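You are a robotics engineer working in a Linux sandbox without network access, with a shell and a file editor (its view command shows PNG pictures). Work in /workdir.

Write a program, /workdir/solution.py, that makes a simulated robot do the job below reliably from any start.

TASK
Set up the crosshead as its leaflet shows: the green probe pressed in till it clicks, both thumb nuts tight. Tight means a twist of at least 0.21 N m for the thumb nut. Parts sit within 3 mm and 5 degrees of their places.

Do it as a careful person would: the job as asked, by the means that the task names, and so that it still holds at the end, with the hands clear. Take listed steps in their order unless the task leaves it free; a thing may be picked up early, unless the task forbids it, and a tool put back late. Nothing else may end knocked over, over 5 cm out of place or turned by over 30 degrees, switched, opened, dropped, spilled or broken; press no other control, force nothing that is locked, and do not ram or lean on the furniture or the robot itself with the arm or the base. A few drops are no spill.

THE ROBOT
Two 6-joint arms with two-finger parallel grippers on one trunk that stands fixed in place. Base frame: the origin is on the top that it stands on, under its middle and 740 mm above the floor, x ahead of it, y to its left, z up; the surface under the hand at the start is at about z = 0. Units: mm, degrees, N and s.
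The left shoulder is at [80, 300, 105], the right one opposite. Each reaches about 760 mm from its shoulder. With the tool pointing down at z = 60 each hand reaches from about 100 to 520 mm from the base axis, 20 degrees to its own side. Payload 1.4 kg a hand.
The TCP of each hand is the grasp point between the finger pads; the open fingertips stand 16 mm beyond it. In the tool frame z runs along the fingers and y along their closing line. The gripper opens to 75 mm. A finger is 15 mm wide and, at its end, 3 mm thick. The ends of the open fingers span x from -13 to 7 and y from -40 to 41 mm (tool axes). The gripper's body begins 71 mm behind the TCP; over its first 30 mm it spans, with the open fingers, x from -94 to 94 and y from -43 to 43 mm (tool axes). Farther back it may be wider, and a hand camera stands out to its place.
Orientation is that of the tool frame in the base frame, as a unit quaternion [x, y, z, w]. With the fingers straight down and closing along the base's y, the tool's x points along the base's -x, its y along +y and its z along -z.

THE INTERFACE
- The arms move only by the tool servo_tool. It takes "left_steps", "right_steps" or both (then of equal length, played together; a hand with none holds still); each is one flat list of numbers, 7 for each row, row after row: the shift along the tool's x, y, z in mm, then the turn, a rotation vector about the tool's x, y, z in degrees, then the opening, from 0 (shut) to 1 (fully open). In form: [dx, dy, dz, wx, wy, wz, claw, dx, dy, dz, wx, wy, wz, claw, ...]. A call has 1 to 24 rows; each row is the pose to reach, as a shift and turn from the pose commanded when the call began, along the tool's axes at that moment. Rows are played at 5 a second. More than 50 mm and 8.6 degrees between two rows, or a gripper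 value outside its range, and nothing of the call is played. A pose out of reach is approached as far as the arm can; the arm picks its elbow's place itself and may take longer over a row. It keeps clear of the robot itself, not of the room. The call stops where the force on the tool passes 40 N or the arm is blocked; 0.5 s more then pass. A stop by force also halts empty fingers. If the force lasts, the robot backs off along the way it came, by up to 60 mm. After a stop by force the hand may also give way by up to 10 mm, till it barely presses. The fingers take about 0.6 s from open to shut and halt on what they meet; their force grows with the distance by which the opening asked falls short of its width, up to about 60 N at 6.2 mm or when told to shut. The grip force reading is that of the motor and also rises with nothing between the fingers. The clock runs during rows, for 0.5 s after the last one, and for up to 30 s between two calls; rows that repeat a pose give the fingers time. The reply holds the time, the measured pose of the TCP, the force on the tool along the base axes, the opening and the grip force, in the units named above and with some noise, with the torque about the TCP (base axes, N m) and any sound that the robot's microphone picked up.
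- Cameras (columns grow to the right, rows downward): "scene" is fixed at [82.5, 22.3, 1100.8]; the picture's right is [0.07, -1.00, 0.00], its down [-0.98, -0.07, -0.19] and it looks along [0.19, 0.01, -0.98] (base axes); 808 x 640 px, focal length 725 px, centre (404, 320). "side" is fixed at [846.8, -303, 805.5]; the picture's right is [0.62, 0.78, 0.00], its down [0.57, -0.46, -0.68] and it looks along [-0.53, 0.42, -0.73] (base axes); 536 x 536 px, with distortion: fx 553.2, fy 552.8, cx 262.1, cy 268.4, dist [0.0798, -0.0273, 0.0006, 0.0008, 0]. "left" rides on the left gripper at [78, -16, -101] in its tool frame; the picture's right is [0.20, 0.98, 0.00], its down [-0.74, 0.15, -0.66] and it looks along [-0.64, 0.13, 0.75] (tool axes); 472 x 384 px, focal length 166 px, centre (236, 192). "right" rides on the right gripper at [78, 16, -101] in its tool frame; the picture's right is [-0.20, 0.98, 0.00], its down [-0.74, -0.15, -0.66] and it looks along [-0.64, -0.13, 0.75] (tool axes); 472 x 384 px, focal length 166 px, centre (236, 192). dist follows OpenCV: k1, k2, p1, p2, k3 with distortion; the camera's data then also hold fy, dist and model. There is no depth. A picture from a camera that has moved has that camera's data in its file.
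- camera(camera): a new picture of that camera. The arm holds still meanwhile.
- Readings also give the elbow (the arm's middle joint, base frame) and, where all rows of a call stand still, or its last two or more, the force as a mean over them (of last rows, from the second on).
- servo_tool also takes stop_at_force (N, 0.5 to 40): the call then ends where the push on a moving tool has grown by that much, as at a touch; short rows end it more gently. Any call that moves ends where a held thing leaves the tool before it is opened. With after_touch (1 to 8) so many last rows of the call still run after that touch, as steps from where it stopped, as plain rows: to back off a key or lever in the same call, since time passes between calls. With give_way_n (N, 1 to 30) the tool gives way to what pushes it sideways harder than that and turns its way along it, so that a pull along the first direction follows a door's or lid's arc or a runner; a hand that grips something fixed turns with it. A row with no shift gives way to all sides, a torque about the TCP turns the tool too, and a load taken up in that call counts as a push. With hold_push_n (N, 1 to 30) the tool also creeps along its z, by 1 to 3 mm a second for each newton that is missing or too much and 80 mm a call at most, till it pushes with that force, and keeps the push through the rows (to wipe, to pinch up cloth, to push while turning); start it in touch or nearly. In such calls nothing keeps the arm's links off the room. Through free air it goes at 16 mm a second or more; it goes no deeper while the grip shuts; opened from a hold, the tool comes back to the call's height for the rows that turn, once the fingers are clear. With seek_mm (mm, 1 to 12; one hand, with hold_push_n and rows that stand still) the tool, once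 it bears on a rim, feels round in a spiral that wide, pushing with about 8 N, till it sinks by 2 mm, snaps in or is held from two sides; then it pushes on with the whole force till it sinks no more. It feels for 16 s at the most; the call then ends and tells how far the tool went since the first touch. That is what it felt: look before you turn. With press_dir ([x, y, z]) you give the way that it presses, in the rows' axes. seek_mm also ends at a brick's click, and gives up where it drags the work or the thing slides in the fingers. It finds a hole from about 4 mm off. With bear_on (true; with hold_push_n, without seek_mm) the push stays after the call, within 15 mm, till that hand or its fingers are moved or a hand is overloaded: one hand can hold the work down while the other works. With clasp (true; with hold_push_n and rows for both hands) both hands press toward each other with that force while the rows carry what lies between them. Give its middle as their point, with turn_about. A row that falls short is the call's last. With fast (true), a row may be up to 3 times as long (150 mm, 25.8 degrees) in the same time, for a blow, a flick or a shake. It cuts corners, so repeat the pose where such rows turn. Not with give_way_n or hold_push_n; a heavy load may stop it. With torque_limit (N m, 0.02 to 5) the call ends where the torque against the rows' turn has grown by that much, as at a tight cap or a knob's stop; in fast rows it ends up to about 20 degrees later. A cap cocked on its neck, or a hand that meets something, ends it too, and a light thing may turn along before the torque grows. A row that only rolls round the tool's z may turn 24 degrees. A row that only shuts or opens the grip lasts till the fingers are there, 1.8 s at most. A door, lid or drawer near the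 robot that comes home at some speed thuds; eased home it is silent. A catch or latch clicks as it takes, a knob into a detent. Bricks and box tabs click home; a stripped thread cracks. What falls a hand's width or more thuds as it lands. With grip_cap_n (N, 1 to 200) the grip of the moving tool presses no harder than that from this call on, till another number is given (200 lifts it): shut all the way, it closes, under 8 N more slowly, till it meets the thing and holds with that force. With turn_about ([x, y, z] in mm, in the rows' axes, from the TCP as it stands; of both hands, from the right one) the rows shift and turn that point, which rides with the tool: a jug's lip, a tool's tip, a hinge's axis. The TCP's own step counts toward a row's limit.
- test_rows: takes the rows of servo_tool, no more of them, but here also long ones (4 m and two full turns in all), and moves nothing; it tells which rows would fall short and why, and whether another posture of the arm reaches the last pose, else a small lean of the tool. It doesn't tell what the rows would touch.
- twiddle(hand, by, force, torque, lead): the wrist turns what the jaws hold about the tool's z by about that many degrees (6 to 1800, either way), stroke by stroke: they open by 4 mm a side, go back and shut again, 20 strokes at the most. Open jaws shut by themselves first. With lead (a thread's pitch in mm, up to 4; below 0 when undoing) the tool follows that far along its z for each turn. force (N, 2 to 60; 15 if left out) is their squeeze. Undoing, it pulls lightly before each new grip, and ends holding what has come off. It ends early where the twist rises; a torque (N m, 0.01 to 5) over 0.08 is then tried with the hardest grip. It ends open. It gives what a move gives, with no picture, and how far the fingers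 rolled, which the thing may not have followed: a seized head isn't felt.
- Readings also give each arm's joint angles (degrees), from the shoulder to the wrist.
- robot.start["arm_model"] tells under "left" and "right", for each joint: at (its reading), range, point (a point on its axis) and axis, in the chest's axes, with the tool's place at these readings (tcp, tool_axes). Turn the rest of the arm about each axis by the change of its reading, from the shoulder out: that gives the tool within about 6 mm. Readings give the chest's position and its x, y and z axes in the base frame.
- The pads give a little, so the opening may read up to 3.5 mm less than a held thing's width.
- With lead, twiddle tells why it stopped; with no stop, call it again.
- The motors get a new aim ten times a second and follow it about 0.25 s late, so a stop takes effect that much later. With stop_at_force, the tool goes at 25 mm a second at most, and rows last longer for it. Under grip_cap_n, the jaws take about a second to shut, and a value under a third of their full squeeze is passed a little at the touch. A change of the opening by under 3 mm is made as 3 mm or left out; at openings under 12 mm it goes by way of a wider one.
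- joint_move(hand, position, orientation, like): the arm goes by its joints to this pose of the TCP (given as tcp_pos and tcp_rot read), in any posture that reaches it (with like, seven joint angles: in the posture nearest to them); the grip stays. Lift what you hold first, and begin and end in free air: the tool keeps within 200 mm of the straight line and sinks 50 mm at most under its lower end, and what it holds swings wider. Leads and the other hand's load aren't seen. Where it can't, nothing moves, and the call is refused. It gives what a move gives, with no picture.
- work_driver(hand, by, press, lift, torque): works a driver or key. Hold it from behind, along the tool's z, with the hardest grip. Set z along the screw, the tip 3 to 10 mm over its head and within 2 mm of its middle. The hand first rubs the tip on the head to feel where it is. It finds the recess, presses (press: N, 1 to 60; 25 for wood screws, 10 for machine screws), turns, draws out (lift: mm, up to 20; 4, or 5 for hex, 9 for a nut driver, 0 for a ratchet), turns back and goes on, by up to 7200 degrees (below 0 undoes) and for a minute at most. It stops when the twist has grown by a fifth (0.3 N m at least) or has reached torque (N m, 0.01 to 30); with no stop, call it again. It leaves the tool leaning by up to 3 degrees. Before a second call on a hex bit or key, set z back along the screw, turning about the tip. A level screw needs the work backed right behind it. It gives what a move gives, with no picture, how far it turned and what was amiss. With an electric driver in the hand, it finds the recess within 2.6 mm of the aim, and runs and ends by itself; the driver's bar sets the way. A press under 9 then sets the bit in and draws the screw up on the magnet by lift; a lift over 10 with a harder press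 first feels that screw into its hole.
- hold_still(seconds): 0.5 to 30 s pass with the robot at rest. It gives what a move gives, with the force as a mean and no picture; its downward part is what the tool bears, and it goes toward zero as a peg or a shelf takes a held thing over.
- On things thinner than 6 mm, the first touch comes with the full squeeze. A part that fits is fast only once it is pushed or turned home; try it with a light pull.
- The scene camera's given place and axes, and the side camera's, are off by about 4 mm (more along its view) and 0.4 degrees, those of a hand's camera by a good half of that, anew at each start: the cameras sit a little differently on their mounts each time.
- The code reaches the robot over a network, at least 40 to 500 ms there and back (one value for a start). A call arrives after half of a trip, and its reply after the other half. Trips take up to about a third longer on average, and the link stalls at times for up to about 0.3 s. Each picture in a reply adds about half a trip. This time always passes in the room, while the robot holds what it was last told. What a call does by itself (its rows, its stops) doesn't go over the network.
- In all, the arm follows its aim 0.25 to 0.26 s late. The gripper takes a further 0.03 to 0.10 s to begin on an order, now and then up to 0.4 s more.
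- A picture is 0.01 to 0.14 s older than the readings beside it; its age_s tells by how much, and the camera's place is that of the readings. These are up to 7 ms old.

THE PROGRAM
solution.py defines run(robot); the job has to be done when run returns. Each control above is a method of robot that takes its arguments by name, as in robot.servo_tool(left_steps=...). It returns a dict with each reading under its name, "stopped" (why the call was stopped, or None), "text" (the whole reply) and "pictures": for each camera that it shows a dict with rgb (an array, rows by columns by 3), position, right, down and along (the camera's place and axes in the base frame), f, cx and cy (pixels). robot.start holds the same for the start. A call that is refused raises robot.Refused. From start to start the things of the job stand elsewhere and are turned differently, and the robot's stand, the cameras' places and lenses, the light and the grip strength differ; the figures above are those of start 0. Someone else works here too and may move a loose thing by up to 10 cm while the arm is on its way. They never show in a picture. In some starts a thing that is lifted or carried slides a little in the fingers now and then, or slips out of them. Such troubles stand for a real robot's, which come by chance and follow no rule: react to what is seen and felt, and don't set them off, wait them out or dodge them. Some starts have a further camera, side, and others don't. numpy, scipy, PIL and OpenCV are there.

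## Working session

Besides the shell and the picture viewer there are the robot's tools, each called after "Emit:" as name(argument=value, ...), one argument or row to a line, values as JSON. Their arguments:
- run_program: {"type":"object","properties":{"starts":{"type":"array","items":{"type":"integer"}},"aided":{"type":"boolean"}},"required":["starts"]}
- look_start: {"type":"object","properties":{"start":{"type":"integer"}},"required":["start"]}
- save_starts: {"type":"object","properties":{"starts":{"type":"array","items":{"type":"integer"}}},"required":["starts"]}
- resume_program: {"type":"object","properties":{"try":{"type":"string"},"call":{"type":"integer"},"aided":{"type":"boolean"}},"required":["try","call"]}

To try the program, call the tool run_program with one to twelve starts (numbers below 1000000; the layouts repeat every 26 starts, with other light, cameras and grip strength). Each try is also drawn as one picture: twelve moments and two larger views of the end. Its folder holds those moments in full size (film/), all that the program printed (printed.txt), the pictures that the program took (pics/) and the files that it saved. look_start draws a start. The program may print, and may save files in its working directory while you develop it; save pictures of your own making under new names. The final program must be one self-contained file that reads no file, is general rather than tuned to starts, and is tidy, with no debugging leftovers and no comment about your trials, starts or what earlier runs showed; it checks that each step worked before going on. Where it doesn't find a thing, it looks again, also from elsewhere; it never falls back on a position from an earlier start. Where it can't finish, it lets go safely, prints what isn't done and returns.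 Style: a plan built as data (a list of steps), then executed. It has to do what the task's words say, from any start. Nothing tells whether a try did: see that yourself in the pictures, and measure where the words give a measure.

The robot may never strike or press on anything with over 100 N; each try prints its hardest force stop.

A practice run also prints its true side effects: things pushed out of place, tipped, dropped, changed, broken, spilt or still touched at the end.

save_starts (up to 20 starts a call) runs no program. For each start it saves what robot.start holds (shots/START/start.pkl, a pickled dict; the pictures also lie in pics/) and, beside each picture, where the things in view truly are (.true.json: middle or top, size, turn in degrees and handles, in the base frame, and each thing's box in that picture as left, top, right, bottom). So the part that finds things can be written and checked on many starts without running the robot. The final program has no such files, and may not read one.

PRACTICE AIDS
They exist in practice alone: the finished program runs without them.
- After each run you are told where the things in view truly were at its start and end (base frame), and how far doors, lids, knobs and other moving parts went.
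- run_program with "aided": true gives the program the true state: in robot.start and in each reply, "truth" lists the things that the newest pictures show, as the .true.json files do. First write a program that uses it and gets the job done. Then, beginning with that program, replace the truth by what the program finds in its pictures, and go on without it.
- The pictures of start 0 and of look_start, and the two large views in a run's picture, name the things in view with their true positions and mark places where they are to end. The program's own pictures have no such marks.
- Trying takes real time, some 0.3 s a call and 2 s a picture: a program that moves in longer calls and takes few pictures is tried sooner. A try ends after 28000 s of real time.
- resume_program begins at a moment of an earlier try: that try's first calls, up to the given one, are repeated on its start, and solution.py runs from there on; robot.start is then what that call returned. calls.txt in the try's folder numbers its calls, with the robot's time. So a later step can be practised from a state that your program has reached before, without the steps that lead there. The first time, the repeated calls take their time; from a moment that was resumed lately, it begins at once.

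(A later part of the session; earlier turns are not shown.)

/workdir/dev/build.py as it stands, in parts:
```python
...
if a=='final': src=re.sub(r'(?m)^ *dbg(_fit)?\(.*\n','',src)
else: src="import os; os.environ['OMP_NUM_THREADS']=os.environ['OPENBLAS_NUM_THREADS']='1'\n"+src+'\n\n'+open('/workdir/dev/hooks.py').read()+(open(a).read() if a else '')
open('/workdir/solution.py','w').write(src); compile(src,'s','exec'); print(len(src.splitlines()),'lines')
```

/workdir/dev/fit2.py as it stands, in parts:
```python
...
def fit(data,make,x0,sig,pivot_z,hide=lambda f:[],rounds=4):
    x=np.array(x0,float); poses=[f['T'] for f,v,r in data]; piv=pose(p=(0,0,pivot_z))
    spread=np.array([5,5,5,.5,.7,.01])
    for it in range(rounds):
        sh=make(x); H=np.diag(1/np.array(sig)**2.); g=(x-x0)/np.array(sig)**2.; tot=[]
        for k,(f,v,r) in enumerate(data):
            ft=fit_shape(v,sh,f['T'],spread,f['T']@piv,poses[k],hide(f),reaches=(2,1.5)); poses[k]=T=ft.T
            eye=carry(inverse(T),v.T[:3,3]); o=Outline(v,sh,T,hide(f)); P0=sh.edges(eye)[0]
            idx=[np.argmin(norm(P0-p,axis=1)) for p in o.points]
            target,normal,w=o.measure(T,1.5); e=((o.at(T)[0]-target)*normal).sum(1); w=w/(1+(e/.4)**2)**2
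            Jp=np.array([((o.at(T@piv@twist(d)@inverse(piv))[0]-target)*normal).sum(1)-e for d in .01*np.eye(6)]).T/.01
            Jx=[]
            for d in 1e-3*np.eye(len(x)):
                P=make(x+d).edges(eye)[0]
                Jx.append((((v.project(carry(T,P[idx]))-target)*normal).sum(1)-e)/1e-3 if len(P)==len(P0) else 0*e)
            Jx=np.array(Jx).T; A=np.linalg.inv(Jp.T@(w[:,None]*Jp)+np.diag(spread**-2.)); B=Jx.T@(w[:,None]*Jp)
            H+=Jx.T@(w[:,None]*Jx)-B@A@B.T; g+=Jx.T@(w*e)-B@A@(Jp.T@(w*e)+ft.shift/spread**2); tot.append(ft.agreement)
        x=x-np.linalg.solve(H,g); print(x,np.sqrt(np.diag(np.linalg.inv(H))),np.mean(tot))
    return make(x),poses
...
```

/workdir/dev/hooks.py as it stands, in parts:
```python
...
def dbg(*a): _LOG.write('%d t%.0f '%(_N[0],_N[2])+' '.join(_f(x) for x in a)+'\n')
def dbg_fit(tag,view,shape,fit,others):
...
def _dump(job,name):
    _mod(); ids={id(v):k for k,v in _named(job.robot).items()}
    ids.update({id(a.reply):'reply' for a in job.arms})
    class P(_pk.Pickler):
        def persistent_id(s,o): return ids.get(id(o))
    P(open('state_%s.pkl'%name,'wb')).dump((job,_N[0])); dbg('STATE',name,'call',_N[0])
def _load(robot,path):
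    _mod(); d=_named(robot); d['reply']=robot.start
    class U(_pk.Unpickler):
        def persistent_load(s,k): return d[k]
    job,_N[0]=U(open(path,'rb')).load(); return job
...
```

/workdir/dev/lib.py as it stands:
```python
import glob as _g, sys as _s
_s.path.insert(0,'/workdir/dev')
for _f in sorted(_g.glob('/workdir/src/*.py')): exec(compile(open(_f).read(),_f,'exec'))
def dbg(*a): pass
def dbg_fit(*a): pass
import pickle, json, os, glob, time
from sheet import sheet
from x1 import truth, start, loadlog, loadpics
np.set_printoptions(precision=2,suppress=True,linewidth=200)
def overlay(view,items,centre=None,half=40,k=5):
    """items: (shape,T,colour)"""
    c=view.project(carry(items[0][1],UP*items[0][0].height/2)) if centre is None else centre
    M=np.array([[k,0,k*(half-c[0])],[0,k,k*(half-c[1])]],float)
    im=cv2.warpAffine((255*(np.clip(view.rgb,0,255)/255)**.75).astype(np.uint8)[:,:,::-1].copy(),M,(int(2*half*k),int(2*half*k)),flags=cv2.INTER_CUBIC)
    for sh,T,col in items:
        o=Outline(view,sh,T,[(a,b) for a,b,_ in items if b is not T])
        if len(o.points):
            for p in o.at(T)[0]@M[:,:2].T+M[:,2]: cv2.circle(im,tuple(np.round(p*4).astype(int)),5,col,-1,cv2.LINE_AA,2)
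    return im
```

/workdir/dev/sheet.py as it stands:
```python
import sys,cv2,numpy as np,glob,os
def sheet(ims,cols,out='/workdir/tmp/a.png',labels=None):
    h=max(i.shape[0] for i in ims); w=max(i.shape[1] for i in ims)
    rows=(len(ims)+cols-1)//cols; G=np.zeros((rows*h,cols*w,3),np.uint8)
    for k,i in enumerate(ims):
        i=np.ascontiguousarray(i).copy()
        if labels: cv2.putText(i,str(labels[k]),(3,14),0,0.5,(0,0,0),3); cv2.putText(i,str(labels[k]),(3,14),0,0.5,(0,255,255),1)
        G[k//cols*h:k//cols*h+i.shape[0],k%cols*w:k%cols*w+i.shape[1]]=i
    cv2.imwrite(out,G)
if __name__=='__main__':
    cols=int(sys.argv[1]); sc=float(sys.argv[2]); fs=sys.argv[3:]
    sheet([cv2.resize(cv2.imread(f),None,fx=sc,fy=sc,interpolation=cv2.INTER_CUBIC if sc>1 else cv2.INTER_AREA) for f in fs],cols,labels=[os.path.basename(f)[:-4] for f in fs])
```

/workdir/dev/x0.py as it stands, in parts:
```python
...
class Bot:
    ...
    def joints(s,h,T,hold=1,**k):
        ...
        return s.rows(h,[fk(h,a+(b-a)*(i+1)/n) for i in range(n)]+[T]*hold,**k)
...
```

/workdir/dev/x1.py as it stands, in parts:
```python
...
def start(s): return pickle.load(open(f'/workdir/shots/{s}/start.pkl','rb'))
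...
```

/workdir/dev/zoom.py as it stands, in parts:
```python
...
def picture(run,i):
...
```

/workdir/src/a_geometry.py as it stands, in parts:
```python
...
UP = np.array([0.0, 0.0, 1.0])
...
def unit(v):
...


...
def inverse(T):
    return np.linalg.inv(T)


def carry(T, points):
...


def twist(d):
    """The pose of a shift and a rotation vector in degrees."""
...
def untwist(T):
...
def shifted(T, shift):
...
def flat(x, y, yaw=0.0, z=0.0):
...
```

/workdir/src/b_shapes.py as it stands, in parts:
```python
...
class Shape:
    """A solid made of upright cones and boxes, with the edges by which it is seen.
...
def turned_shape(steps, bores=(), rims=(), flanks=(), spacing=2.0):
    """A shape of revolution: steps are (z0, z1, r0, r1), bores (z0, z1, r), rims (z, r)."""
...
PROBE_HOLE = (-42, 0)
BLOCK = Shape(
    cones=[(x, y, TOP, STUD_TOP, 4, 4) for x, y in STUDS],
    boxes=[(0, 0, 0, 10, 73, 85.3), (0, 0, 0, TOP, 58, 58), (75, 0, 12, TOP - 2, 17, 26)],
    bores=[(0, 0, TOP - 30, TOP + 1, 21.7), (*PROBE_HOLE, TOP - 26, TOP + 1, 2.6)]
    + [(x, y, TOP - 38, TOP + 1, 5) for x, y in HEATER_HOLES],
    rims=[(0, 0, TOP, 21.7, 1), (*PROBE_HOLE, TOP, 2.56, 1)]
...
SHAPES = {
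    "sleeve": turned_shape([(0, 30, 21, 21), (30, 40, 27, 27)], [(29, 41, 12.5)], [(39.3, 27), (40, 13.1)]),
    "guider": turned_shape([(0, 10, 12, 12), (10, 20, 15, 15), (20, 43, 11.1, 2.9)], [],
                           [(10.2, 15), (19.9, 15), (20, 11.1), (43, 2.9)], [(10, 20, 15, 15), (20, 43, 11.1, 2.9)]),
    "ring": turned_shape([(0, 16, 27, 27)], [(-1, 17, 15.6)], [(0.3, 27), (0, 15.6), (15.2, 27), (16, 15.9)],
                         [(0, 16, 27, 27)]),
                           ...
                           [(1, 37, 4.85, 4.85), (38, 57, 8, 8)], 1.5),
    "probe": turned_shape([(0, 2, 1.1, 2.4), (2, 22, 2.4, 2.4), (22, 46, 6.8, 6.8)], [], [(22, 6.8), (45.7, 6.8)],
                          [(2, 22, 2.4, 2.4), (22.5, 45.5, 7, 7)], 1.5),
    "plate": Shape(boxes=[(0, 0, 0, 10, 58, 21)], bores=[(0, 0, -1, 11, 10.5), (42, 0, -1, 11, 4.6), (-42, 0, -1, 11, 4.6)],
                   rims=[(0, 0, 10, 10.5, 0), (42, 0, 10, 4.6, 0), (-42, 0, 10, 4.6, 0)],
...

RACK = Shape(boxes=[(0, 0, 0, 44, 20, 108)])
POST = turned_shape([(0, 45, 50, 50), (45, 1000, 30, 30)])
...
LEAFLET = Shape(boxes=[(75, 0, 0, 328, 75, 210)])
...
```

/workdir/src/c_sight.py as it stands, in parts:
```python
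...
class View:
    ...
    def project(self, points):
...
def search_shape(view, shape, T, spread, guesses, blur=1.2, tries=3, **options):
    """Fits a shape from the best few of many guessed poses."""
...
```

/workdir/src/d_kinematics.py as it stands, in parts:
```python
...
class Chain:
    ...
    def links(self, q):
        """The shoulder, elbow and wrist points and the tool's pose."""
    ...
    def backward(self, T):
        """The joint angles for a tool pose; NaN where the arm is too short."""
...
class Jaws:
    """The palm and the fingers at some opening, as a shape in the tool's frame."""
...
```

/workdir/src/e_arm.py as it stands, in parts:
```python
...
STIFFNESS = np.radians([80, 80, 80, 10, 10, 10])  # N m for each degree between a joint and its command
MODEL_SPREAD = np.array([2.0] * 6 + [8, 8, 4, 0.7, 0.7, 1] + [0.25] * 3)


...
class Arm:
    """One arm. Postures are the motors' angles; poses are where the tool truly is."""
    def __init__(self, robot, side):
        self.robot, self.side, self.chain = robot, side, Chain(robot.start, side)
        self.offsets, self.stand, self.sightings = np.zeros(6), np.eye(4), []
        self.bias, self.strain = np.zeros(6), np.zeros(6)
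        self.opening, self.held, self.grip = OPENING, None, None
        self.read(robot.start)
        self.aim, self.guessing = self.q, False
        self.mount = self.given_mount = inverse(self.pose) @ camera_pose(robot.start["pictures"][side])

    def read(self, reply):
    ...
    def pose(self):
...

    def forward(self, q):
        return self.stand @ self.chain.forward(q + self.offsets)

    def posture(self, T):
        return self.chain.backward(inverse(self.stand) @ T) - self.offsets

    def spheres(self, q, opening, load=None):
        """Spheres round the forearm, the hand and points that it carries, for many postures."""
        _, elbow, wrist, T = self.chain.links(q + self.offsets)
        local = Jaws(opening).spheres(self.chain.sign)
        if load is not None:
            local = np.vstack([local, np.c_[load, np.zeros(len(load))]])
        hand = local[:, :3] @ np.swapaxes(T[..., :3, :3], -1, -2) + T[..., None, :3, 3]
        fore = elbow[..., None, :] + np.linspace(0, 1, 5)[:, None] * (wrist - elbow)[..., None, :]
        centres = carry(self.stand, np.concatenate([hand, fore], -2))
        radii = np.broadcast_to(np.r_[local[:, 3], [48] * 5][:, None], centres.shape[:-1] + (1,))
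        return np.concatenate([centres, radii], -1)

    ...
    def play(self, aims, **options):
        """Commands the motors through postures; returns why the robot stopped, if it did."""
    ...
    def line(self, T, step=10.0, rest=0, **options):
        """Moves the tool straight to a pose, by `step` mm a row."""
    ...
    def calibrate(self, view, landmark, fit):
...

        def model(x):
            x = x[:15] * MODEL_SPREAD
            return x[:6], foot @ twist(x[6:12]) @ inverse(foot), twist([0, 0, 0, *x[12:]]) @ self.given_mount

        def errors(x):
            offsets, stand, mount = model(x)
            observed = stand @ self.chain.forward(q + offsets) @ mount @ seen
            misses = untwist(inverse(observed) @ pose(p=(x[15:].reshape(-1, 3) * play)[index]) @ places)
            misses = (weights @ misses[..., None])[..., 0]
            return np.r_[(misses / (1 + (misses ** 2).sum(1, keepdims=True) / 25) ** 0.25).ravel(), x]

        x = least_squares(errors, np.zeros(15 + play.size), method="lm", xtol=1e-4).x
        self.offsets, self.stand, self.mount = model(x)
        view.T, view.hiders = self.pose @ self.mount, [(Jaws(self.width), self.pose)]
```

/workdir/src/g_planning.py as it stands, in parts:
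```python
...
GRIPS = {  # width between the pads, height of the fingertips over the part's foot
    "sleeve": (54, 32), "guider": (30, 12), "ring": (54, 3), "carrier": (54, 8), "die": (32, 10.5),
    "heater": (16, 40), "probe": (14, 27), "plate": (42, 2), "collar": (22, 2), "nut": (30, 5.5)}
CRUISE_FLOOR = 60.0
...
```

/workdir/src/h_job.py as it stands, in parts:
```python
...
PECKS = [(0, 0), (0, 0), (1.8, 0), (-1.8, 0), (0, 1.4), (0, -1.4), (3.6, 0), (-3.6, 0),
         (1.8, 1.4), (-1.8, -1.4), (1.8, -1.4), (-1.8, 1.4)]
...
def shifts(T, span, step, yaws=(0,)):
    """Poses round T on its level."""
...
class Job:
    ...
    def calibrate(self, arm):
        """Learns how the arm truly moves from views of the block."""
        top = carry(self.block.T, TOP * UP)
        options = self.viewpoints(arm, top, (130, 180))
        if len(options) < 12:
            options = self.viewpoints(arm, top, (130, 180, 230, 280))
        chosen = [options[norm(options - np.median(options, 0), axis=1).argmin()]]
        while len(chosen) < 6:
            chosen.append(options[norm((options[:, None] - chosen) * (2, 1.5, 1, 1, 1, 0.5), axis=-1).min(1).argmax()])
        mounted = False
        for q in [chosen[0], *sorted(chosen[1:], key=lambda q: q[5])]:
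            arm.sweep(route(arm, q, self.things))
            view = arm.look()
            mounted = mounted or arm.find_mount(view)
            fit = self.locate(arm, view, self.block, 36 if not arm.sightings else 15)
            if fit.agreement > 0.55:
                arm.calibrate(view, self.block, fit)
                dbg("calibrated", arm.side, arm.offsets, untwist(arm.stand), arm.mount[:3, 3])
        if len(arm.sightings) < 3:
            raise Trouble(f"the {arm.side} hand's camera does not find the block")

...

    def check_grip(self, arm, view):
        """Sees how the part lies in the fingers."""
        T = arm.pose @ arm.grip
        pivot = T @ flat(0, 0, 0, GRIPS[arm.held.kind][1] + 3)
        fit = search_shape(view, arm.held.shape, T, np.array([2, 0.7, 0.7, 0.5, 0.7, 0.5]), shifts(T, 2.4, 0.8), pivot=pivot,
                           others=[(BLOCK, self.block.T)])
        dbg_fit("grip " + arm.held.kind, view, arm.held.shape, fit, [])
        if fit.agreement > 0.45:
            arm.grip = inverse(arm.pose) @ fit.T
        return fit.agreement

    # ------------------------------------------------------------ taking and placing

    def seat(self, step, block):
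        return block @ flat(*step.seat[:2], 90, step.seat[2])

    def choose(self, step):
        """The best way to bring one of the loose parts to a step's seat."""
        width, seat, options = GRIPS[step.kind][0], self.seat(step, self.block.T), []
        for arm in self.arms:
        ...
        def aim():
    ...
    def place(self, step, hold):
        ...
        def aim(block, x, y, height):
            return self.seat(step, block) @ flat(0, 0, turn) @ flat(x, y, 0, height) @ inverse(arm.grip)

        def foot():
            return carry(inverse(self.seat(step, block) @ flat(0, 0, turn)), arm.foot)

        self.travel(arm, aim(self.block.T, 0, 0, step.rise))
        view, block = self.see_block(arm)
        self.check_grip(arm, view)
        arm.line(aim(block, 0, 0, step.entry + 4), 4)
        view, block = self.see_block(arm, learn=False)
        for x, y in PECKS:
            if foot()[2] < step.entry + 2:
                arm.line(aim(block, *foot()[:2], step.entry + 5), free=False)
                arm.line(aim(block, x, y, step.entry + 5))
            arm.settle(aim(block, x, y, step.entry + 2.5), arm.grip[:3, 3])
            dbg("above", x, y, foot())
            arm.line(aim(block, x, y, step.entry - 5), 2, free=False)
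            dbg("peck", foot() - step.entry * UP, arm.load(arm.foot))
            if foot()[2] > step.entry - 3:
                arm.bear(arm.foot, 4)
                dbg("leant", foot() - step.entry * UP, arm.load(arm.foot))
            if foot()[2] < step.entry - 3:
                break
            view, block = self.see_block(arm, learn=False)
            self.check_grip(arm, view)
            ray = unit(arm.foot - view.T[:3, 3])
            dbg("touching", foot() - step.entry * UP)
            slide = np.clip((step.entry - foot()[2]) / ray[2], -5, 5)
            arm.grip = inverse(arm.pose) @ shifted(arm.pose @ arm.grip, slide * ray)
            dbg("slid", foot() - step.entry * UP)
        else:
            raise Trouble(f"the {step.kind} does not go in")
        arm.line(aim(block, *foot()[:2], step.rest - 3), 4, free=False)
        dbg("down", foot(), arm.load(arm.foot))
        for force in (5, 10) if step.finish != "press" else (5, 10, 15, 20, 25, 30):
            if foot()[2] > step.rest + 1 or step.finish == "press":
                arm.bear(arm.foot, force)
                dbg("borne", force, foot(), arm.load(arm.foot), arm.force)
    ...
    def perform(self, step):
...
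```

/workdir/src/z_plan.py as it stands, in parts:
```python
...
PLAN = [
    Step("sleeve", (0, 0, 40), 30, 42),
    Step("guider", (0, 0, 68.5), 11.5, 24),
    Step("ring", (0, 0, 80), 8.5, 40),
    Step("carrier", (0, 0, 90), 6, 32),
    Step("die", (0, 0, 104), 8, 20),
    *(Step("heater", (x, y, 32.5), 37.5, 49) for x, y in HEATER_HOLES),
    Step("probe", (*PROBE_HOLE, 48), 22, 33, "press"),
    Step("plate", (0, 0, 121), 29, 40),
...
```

View /workdir/tmp/a.png

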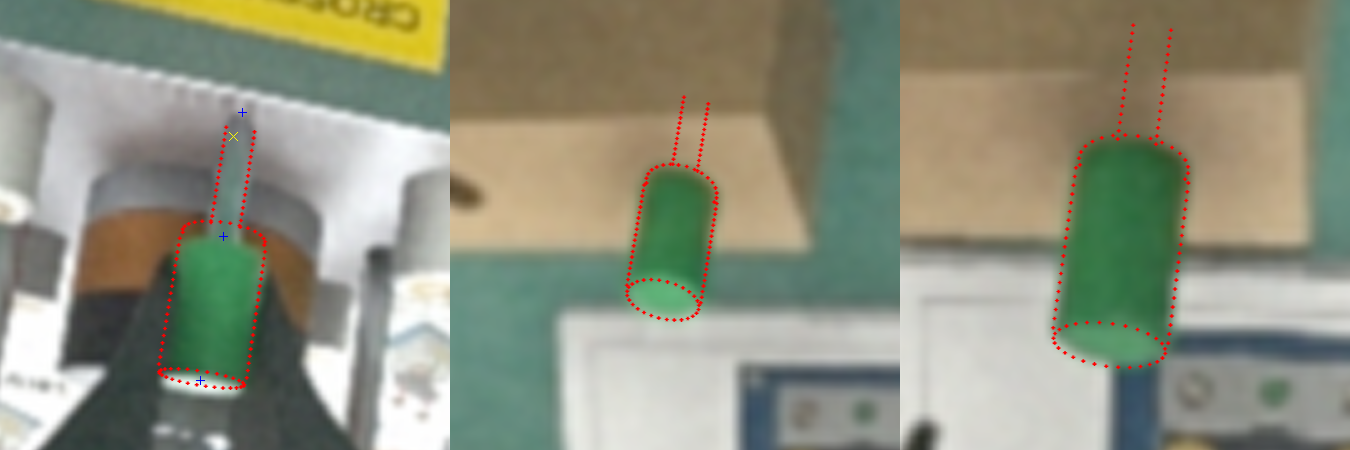

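```bash
cd /workdir/dev; cat > t15.py <<'E'
from lib import *
import sys,types
def load(path):
    class R: start=start(0)
    class U(pickle.Unpickler):
        def find_class(s,m,n): return globals()[n] if n in globals() and 'numpy' not in m else super().find_class(m,n)
        def persistent_load(s,k): return dict(SHAPES,BLOCK=BLOCK,RACK=RACK,POST=POST,LEAFLET=LEAFLET,robot=R,reply=R.start)[k]
    return U(open(path,'rb')).load()[0]
def torques(ch,q):
    """gravity torque (Nm) on each joint for rough masses"""
    def U(q):
        sh,el,wr,T=ch.links(q)
        return 9.81e-3*(0.9*(T@(-30,0,-115,1))[...,2]+0.4*wr[...,2]+0.5*(el[...,2]+wr[...,2])/2+1.0*el[...,2])
    return np.stack([-(U(q+d)-U(q-d))/np.radians(.02) for d in .01*np.eye(6)],-1)
def study(arm,S,flex,lash,gain=0,show=False):
    q,seen,W=(np.array([getattr(s,k) for s in S]) for k in('q','seen','weight')); B=S[0].landmark.T; foot=pose(p=arm.chain.base); tau=torques(arm.chain,q)
    def misses(x,q=q,seen=seen,tau=tau):
        y=x[:15]*MODEL_SPREAD
        dq=y[:6]+x[15:21]*flex*tau+x[21:27]*lash*np.tanh(tau/.05)+x[27:33]*gain*(q-q.mean(0))
        o=foot@twist(y[6:12])@inverse(foot)@arm.chain.forward(q+dq)@twist([0,0,0,*y[12:]])@arm.given_mount@seen
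        return untwist(inverse(o)@B)
    def err(x,keep=slice(None)): return np.r_[(W@misses(x)[...,None])[keep].ravel(),x]
    r=least_squares(err,np.zeros(33),method='lm'); m=misses(r.x)
    loo=np.array([misses(least_squares(err,r.x,method='lm',args=(np.arange(len(S))!=i,)).x)[i] for i in range(len(S))])
    print(flex,lash,gain,'cost %.0f'%(2*r.cost),'rms',m.std(0),'loo',loo.std(0),'\n   flex',r.x[15:21]*flex,'lash',r.x[21:27]*lash,'gain',r.x[27:]*gain*100)
    if show:
        for a,b,t in zip(q,m,tau): print(np.round(a),b,t[1:])
if __name__=='__main__':
  for path in sys.argv[1:]:
    job=load(path)
    for arm in job.arms:
        S=[s for s in arm.sightings if s.landmark.kind=='block']; print(arm.side,len(S))
        study(arm,S,0,0,0,True); study(arm,S,.4,0); study(arm,S,0,.3); study(arm,S,.4,.3); study(arm,S,0,0,.02)
E
python t15.py ../runs/017_start0/state_end.pkl
```

```text
left 20
0 0 0 cost 248 rms [1.06 0.77 0.71 0.21 0.27 0.12] loo [1.24 0.96 0.91 0.26 0.3  0.13] 
   flex [0. 0. 0. 0. 0. 0.] lash [0. 0. 0. 0. 0. 0.] gain [0. 0. 0. 0. 0. 0.]
[ 32. -16.  91.  70.  97.  10.] [ 0.41  0.31  0.25 -0.1  -0.36  0.18] [ 1.85  3.89  0.52 -0.03  0.  ]
[-12. -24. 113.  69.  43. -63.] [-0.59  0.27 -0.03  0.15 -0.05  0.02] [1.12 4.04 0.33 0.24 0.  ]
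[ 12. -42. 133.  42.  69. -19.] [-1.34  0.53 -0.06 -0.05  0.03  0.12] [-0.36  4.46  0.71  0.09 -0.  ]
[ 48. -51. 127.  57. 111.  18.] [-1.42 -0.06  2.81 -0.62 -0.34  0.08] [-1.5   4.12  0.71 -0.09  0.  ]
[ 49.   8.  77.  81. 122.  65.] [-0.3   0.41  0.79  0.13  0.14  0.25] [ 4.85  3.84  0.21 -0.14  0.  ]
[ 80. -14. 107.  76. 139.  75.] [-1.13  1.05  0.94  0.14 -0.15  0.11] [ 2.14  3.94  0.18 -0.26 -0.  ]
[ 36.  11.  92.  70.  83. -47.] [ 1.22  0.1  -0.17 -0.14 -0.12  0.05] [ 5.23  3.89  0.06 -0.04  0.  ]
[ 36.   9.  95.  69.  82. -57.] [ 0.94  0.06  0.18 -0.1  -0.25  0.03] [ 5.09  3.9   0.07 -0.04  0.  ]
[ 36.  10.  92.  69.  85. -37.] [ 0.91 -0.04  0.11  0.01 -0.06 -0.07] [ 5.13  3.9   0.07 -0.03  0.  ]
[ 34.   6.  94.  67.  83. -28.] [ 0.37  0.99 -0.23  0.11  0.    0.13] [ 4.71  3.98  0.16 -0.01  0.  ]
[ 35.  10.  87.  74.  84. -37.] [ 0.94  0.07  0.31 -0.11  0.05  0.1 ] [ 5.15  3.89  0.08 -0.03  0.  ]
[21. 17. 82. 77. 93. 39.] [ 0.68 -0.04  0.08  0.21  0.18  0.06] [ 5.91  3.82 -0.    0.05 -0.  ]
[35. 22. 74. 72. 92. 12.] [-0.49 -1.37  0.26  0.19 -0.28 -0.14] [ 6.63  3.9   0.1   0.01 -0.  ]
[ 37. -21. 120.  52. 103.  22.] [-2.28 -0.49 -0.69  0.08  0.64  0.03] [ 1.69  4.25  0.43 -0.05  0.  ]
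[ 53. -18. 124.  46. 121.  43.] [-2.27 -0.11 -0.68  0.18  0.69  0.09] [ 2.    4.28  0.44 -0.14  0.  ]
[ 31.   6.  85.  78.  73. -60.] [ 0.26  0.07  0.41  0.18  0.03 -0.14] [4.63 3.9  0.16 0.03 0.  ]
[ 27. -14. 106.  56.  88.  -5.] [-0.82 -0.85  0.07 -0.05  0.05 -0.11] [2.54 4.23 0.46 0.   0.  ]
[ 28.   9.  84.  82.  81. 106.] [ 1.15  2.38 -0.16  0.51 -0.13 -0.05] [ 4.99  3.89  0.12  0.19 -0.  ]
[27.  1. 90. 73. 89. -5.] [-0.51 -0.83  0.42  0.12  0.21 -0.19] [ 4.02  3.92  0.19 -0.01  0.  ]
[40.  1. 91. 61. 90. -3.] [-0.69 -0.21 -0.01  0.07  0.14 -0.15] [ 4.24  4.14  0.38 -0.    0.  ]
0.4 0 0 cost 186 rms [0.79 0.75 0.56 0.16 0.25 0.13] loo [0.94 1.07 0.91 0.26 0.29 0.13] 
   flex [ 0.    0.08  0.63  0.02  0.95 -0.  ] lash [0. 0. 0. 0. 0. 0.] gain [0. 0. 0. 0. 0. 0.]
0 0.3 0 cost 228 rms [1.04 0.76 0.62 0.2  0.26 0.12] loo [1.66 1.14 1.02 0.3  0.38 0.13] 
   flex [0. 0. 0. 0. 0. 0.] lash [ 0.    0.09 -0.01  0.18  0.07 -0.05] gain [0. 0. 0. 0. 0. 0.]
0.4 0.3 0 cost 169 rms [0.76 0.76 0.4  0.14 0.23 0.13] loo [1.08 1.16 0.67 0.25 0.3  0.14] 
   flex [ 0.    0.04  0.66  0.04  0.62 -0.  ] lash [ 0.    0.19 -0.08 -0.01  0.04 -0.  ] gain [0. 0. 0. 0. 0. 0.]
0 0 0.02 cost 156 rms [0.7  0.61 0.66 0.12 0.29 0.14] loo [0.91 0.88 0.95 0.18 0.33 0.14] 
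   flex [0. 0. 0. 0. 0. 0.] lash [0. 0. 0. 0. 0. 0.] gain [-0.11  1.72  0.82 -0.65 -1.34  0.18]
right 7
0 0 0 cost 51 rms [0.89 1.01 1.29 0.31 0.37 0.24] loo [1.16 1.29 1.46 0.36 0.44 0.29] 
   flex [0. 0. 0. 0. 0. 0.] lash [0. 0. 0. 0. 0. 0.] gain [0. 0. 0. 0. 0. 0.]
[63. 11. 74. 61. 92.  3.] [-1.03 -2.62  3.28 -0.75 -0.32 -0.42] [ 5.49  4.15  0.53 -0.01 -0.  ]
[ 36.  29.  65.  79.  40. -80.] [-0.07 -0.08 -0.17  0.02  0.15  0.16] [ 7.39  3.89  0.11  0.26 -0.  ]
[ 36.   1.  97.  41.  58. -32.] [-0.14  0.39  0.57  0.12 -0.13 -0.35] [ 4.57  4.43  0.61  0.14 -0.  ]
[ 64. -12. 111.  31.  93.   2.] [ 0.1  -0.46  0.06  0.09 -0.15  0.29] [ 3.04  4.59  0.77 -0.01  0.  ]
[ 66.  37.  36.  74. 104.  21.] [ 1.97  0.52 -0.94  0.28 -0.74  0.  ] [ 8.2   3.81  0.5  -0.06  0.  ]
[ 79.  24.  73.  70. 139.  73.] [-0.71  0.38 -0.52 -0.14  0.45 -0.14] [ 6.97  4.    0.2  -0.25 -0.  ]
[ 64.  27.  68.  67. 114.  54.] [-0.22  0.02 -0.1   0.02  0.26  0.06] [ 7.39  4.06  0.26 -0.09 -0.  ]
0.4 0 0 cost 45 rms [0.85 0.98 1.1  0.33 0.35 0.24] loo [1.18 1.44 1.3  0.39 0.43 0.29] 
   flex [ 0.    0.05  0.2   0.14  0.65 -0.  ] lash [0. 0. 0. 0. 0. 0.] gain [0. 0. 0. 0. 0. 0.]
0 0.3 0 cost 51 rms [0.92 1.01 1.29 0.31 0.37 0.23] loo [1.27 1.3  1.49 0.36 0.44 0.27] 
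   flex [0. 0. 0. 0. 0. 0.] lash [ 0.    0.01 -0.   -0.04  0.05 -0.01] gain [0. 0. 0. 0. 0. 0.]
0.4 0.3 0 cost 43 rms [0.93 0.96 1.05 0.35 0.36 0.23] loo [1.39 1.38 1.29 0.4  0.43 0.28] 
   flex [ 0.    0.08  0.21  0.24  0.61 -0.  ] lash [ 0.   -0.01 -0.02 -0.05  0.15 -0.01] gain [0. 0. 0. 0. 0. 0.]
0 0 0.02 cost 28 rms [0.8  0.78 0.8  0.38 0.33 0.22] loo [1.09 1.15 0.97 0.46 0.33 0.27] 
   flex [0. 0. 0. 0. 0. 0.] lash [0. 0. 0. 0. 0. 0.] gain [ 0.33  2.02  0.98 -0.01 -1.53  0.74]
```

```bash
cd /workdir/dev; cat > t16.py <<'E'
from fit2 import *
f,v=picture('022',46); B=f['T']; g,_=picture('022',47)
P=B@flat(-51,0.5,0,70); grip=inverse(g['tool'])@P
data=[]
for i in range(25,48,2):
    g,v=picture('022',i); v.hiders=[]; g=dict(g,T=g['tool']@grip); data.append((g,v,'022'))
import fit2
make=lambda x: turned_shape([(0,2,x[0],x[1]),(2,24,x[1],x[1]),(24,46,6.8,6.8)],[],[(x[7],x[0]),(x[2],x[3]),(x[4],x[5])],[(2.5,23,x[1],x[1]),(25,45,x[6],x[6])],1.5)
src=open('fit2.py').read().replace('spread=np.array([5,5,5,.5,.7,.01])','spread=np.array([.05,1,.05,.5,.05,.01])').split("if __name__")[0]; exec(src)
sh,poses=fit(data,make,[1.2,2.3,24,6.8,45.8,6.8,7,0],[1,1,2,.3,2,.3,.3,1],0,rounds=5)
cv2.imwrite('/workdir/tmp/a.png',np.hstack([np.vstack([overlay(data[k][1],[],data[k][1].project(carry(poses[k],UP*z)),14,14) for z in (4,)]+[overlay(data[k][1],[(sh,poses[k],(0,0,255))],None,36,392/72)]) for k in (0,5,11)]))
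E
python t16.py
```

```text
[ 1.19  2.27 24.61  6.74 46.02  6.73  6.93  0.1 ] [0.24 0.08 0.34 0.17 0.34 0.27 0.08 0.31] 0.4397494831544813
[ 1.16  2.25 24.69  6.73 46.58  6.71  6.89  0.19] [0.25 0.08 0.12 0.14 0.27 0.25 0.08 0.3 ] 0.5401000819091722
[ 1.1   2.23 24.74  6.76 46.74  6.74  6.86  0.21] [0.3  0.08 0.11 0.13 0.07 0.15 0.08 0.34] 0.7429461890429806
[ 1.04  2.21 24.76  6.79 46.79  6.8   6.84  0.25] [0.29 0.07 0.11 0.14 0.06 0.14 0.08 0.33] 0.752417622644541
[ 1.02  2.19 24.77  6.84 46.8   6.84  6.8   0.28] [0.28 0.07 0.11 0.13 0.06 0.15 0.08 0.31] 0.7519030132460714
```

View /workdir/tmp/a.png

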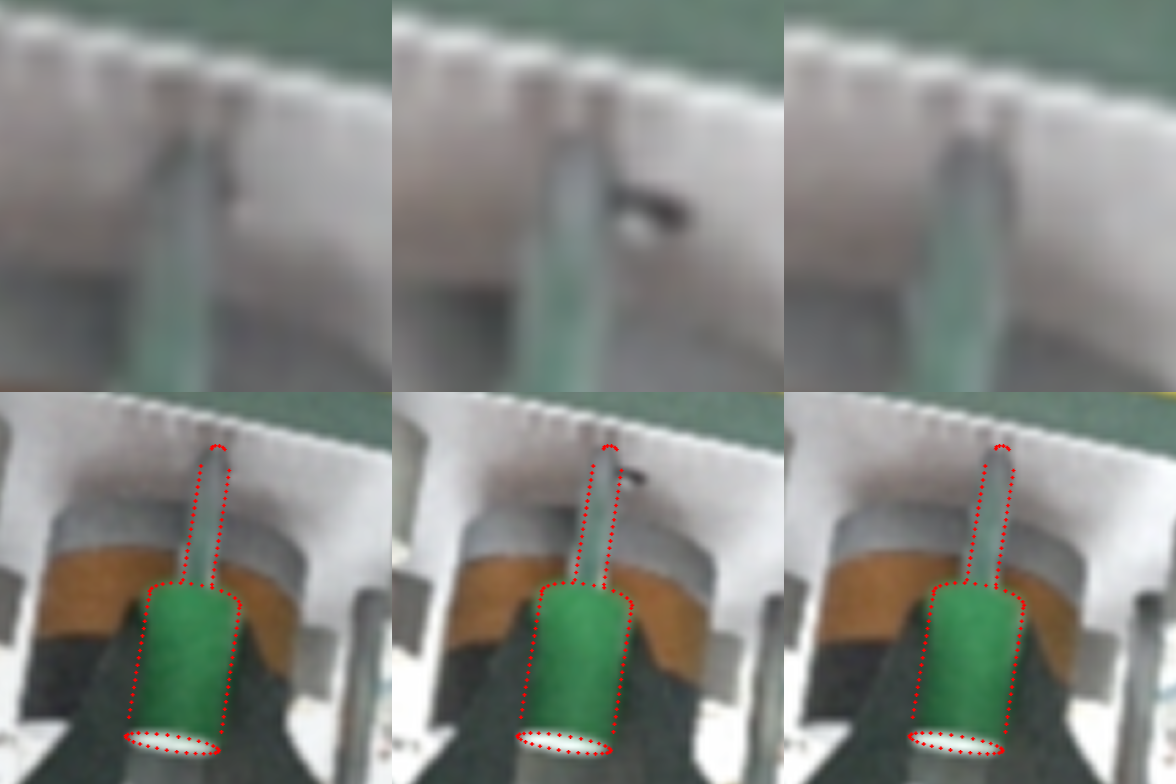

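```bash
cd /workdir; python - <<'E'
import re
p='src/b_shapes.py'; s=open(p).read()
a=s.index('    "probe": turned_shape'); b=s.index('    "plate": Shape(')
s=s[:a]+'''    "probe": turned_shape([(0, 2, 1.1, 2.3), (2, 24, 2.3, 2.3), (24, 46, 6.8, 6.8)], [], [(0, 1.1), (24.1, 6.8), (46, 6.8)],
                          [(2, 24, 2.25, 2.25), (24, 46, 6.9, 6.9)], 1.5),
'''+s[b:]
s=s.replace('(0, 0, 0, 44, 20, 108)','(0, 0, 0, 46, 20, 108)')
open(p,'w').write(s)

p='src/e_arm.py'; s=open(p).read()
s=s.replace('''MODEL_SPREAD = np.array([2.0] * 6 + [8, 8, 4, 0.7, 0.7, 1] + [0.25] * 3)
''','''MIDDLE = np.array([30.0, 5, 85, 70, 90, 0])
SAG = np.array([0, 0.015, 0.008, 0, -0.012, 0])  # share by which a joint truly turns more than its motor
MODEL_SPREAD = np.array([2.0] * 6 + [8, 8, 4, 0.7, 0.7, 1] + [0.25] * 3 + [0.005, 0.01, 0.01, 0.01, 0.01, 0.005])
''')
s=s.replace("self.offsets, self.stand, self.sightings = np.zeros(6), np.eye(4), []","self.offsets, self.gains, self.stand, self.sightings = np.zeros(6), 1 + SAG, np.eye(4), []")
s=s.replace('''    def forward(self, q):
        return self.stand @ self.chain.forward(q + self.offsets)

    def posture(self, T):
        return self.chain.backward(inverse(self.stand) @ T) - self.offsets
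''','''    def joints(self, q):
        """The joints' true angles for the motors' angles."""
        return MIDDLE + (q - MIDDLE) * self.gains + self.offsets

    def forward(self, q):
        return self.stand @ self.chain.forward(self.joints(q))

    def posture(self, T):
        return MIDDLE + (self.chain.backward(inverse(self.stand) @ T) - self.offsets - MIDDLE) / self.gains
''')
s=s.replace("self.chain.links(q + self.offsets)","self.chain.links(self.joints(q))")
a=s.index("        def model(x):"); b=s.index("        view.T, view.hiders = self.pose @ self.mount, [(Jaws")
s=s[:a]+'''        def errors(x):
            offsets, stand, lean, gains, moves = np.split(x * np.r_[MODEL_SPREAD, play.ravel()], (6, 12, 15, 21))
            self.offsets, self.gains = offsets, 1 + SAG + gains
            self.stand, self.mount = foot @ twist(stand) @ inverse(foot), twist([0, 0, 0, *lean]) @ self.given_mount
            misses = untwist(inverse(self.forward(q) @ self.mount @ seen) @ pose(p=moves.reshape(-1, 3)[index]) @ places)
            misses = (weights @ misses[..., None])[..., 0]
            return np.r_[(misses / (1 + (misses ** 2).sum(1, keepdims=True) / 25) ** 0.25).ravel(), x]

        errors(least_squares(errors, np.zeros(len(MODEL_SPREAD) + play.size), method="lm", xtol=1e-4).x)
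'''+s[b:]
open(p,'w').write(s)

p='src/g_planning.py'; s=open(p).read()
s=s.replace('"probe": (14, 27)','"probe": (14, 30)')
open(p,'w').write(s)

p='src/h_job.py'; s=open(p).read()
a=s.index("    def check_grip("); b=s.index("    # ------------------------------------------------------------ taking and placing")
s=s[:a]+'''    def check_grip(self, arm, view, level=None):
        """Sees how the part lies in the fingers; `level` is the height that its foot rests on, if it does."""
        T, (width, height) = arm.pose @ arm.grip, GRIPS[arm.held.kind]
        view.hiders = [(Jaws(width + 3), arm.pose)]
        if level is None:
            pivot, spread = T @ flat(0, 0, 0, height + 3), np.array([2.5, 0.7, 1, 0.5, 0.7, 0.5])
        else:
            ray = unit(arm.foot - view.T[:3, 3])
            pivot = T = shifted(T, ray * np.clip((level - arm.foot[2]) / ray[2], -6, 6))
            spread = np.array([3, 0.7, 0.1, 0.5, 1, 0.5])
        fit = search_shape(view, arm.held.shape, T, spread, shifts(T, 3.2, 0.8), pivot=pivot, others=[(BLOCK, self.block.T)])
        dbg_fit("grip " + arm.held.kind, view, arm.held.shape, fit, [])
        arm.grip = inverse(arm.pose) @ (fit.T if fit.agreement > 0.45 else T)
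        return fit.agreement

'''+s[b:]
a=s.index('''            self.check_grip(arm, view)
            ray = unit'''); b=s.index('''            dbg("slid"''')
s=s[:a]+'''            self.check_grip(arm, view, (self.seat(step, block) @ flat(0, 0, 0, step.entry))[2, 3])
            reach = 2.5
'''+s[b:]
s=s.replace("arm.line(aim(block, x, y, step.entry - 5), 2, free=False)","arm.line(aim(block, x, y, step.entry - reach), 2, free=False)")
s=s.replace("        for x, y in PECKS:\n","        reach = 4.5\n        for x, y in PECKS:\n")
s=s.replace('dbg("calibrated", arm.side, arm.offsets,','dbg("calibrated", arm.side, arm.offsets, 100 * (arm.gains - 1),')
open(p,'w').write(s)
p='src/z_plan.py'; s=open(p).read()
s=s.replace('(*PROBE_HOLE, 48), 22, 33','(*PROBE_HOLE, 46), 24, 35')
open(p,'w').write(s)
p='dev/hooks.py'; s=open(p).read()
s+='''_cal=Arm.calibrate
def _c(arm,*a): _cal(arm,*a); arm.sightings[-1].lag=arm.aim-arm.q; arm.sightings[-1].held=arm.held and arm.held.kind
Arm.calibrate=_c
'''
open(p,'w').write(s)
E
cat > dev/e3.py <<'E'
def devrun(robot):
    job=_load(robot,'/workdir/runs/022_start0/state_9.pkl')
    for a in job.arms: a.gains=np.ones(6)
    for step in PLAN[9:]: job.perform(step)
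    _dump(job,'end')
E
python dev/build.py dev/e3.py
```

```text
1491 lines
```

Emit:
resume_program(
  try="022_start0",
  call=263,
)

```text
start 0: the program ran to its end; ended at 564 s after 199 calls; force stops 0; side effects: xh nut0 is still touched; picture: runs/023_start0/film.png
truly, at the start (base frame, mm): flow sleeve middle [339.0, 306.0, 20.0], turned -126.0 degrees; brass guider middle [468.0, 252.0, 22.0], turned -176.0 degrees; melt ring middle [242.0, 438.0, 8.0], turned 2.0 degrees; die carrier middle [524.0, 328.0, 11.0], turned 9.0 degrees; nosed die middle [230.0, 236.0, 13.0], turned -85.0 degrees; clamp plate middle [245.0, -90.0, 5.0], turned -106.0 degrees; thrust collar middle [448.0, 147.0, 5.0], turned 154.0 degrees; thrust collar middle [282.0, -207.0, 5.0], turned 37.0 degrees; cartridge heater middle [552.0, 87.0, 29.0], turned -161.0 degrees; cartridge heater middle [210.0, 9.0, 29.0], turned -168.0 degrees; cartridge heater middle [421.0, 26.0, 29.0], turned 98.0 degrees; cartridge heater middle [430.0, -316.0, 29.0], turned 170.0 degrees; thumb nut middle [325.0, -144.0, 7.0], turned 171.0 degrees; thumb nut middle [146.0, 137.0, 7.0], turned -137.0 degrees; heat probe middle [470.0, -5.0, 45.0], turned -90.0 degrees; die polish tin middle [680.0, -405.0, 18.0], turned -42.0 degrees
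truly, at the end (base frame, mm): flow sleeve middle [325.0, 125.0, 60.0], turned 155.0 degrees; melt ring middle [324.0, 125.0, 88.0], turned -108.0 degrees; die carrier middle [324.0, 125.0, 101.0], turned -51.0 degrees; nosed die middle [324.0, 125.0, 117.0], turned -165.0 degrees; clamp plate middle [325.0, 125.0, 126.0], turned -90.0 degrees; thrust collar middle [325.0, 84.0, 136.0], turned -176.0 degrees; thrust collar middle [325.0, 166.0, 136.0], turned 82.0 degrees; cartridge heater middle [285.0, 165.0, 61.0], turned -149.0 degrees; cartridge heater middle [365.0, 165.0, 61.0], turned -88.0 degrees; cartridge heater middle [365.0, 85.0, 61.0], turned 88.0 degrees; cartridge heater middle [285.0, 85.0, 61.0], turned -180.0 degrees; thumb nut middle [325.0, 83.0, 154.0], turned -163.0 degrees; thumb nut middle [325.0, 167.0, 153.0], turned -93.0 degrees; heat probe middle [283.0, 125.0, 69.0], turned -72.0 degrees; crosshead leaflet middle [679.0, 125.0, 133.0], turned -90.0 degrees
ine 1394, in attempt
    self.place(step, hold)
    ~~~~~~~~~~^^^^^^^^^^^^
  File "solution.py", line 1277, in place
    arm.settle(aim(block, x, y, step.entry + 2.5), arm.grip[:3, 3])
    ~~~~~~~~~~^^^^^^^^^^^^^^^^^^^^^^^^^^^^^^^^^^^^^^^^^^^^^^^^^^^^^
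  File "solution.py", line 705, in settle
    raise Trouble(f"the {self.side} hand was held back")
<run_path>.Trouble: the left hand was held back
```

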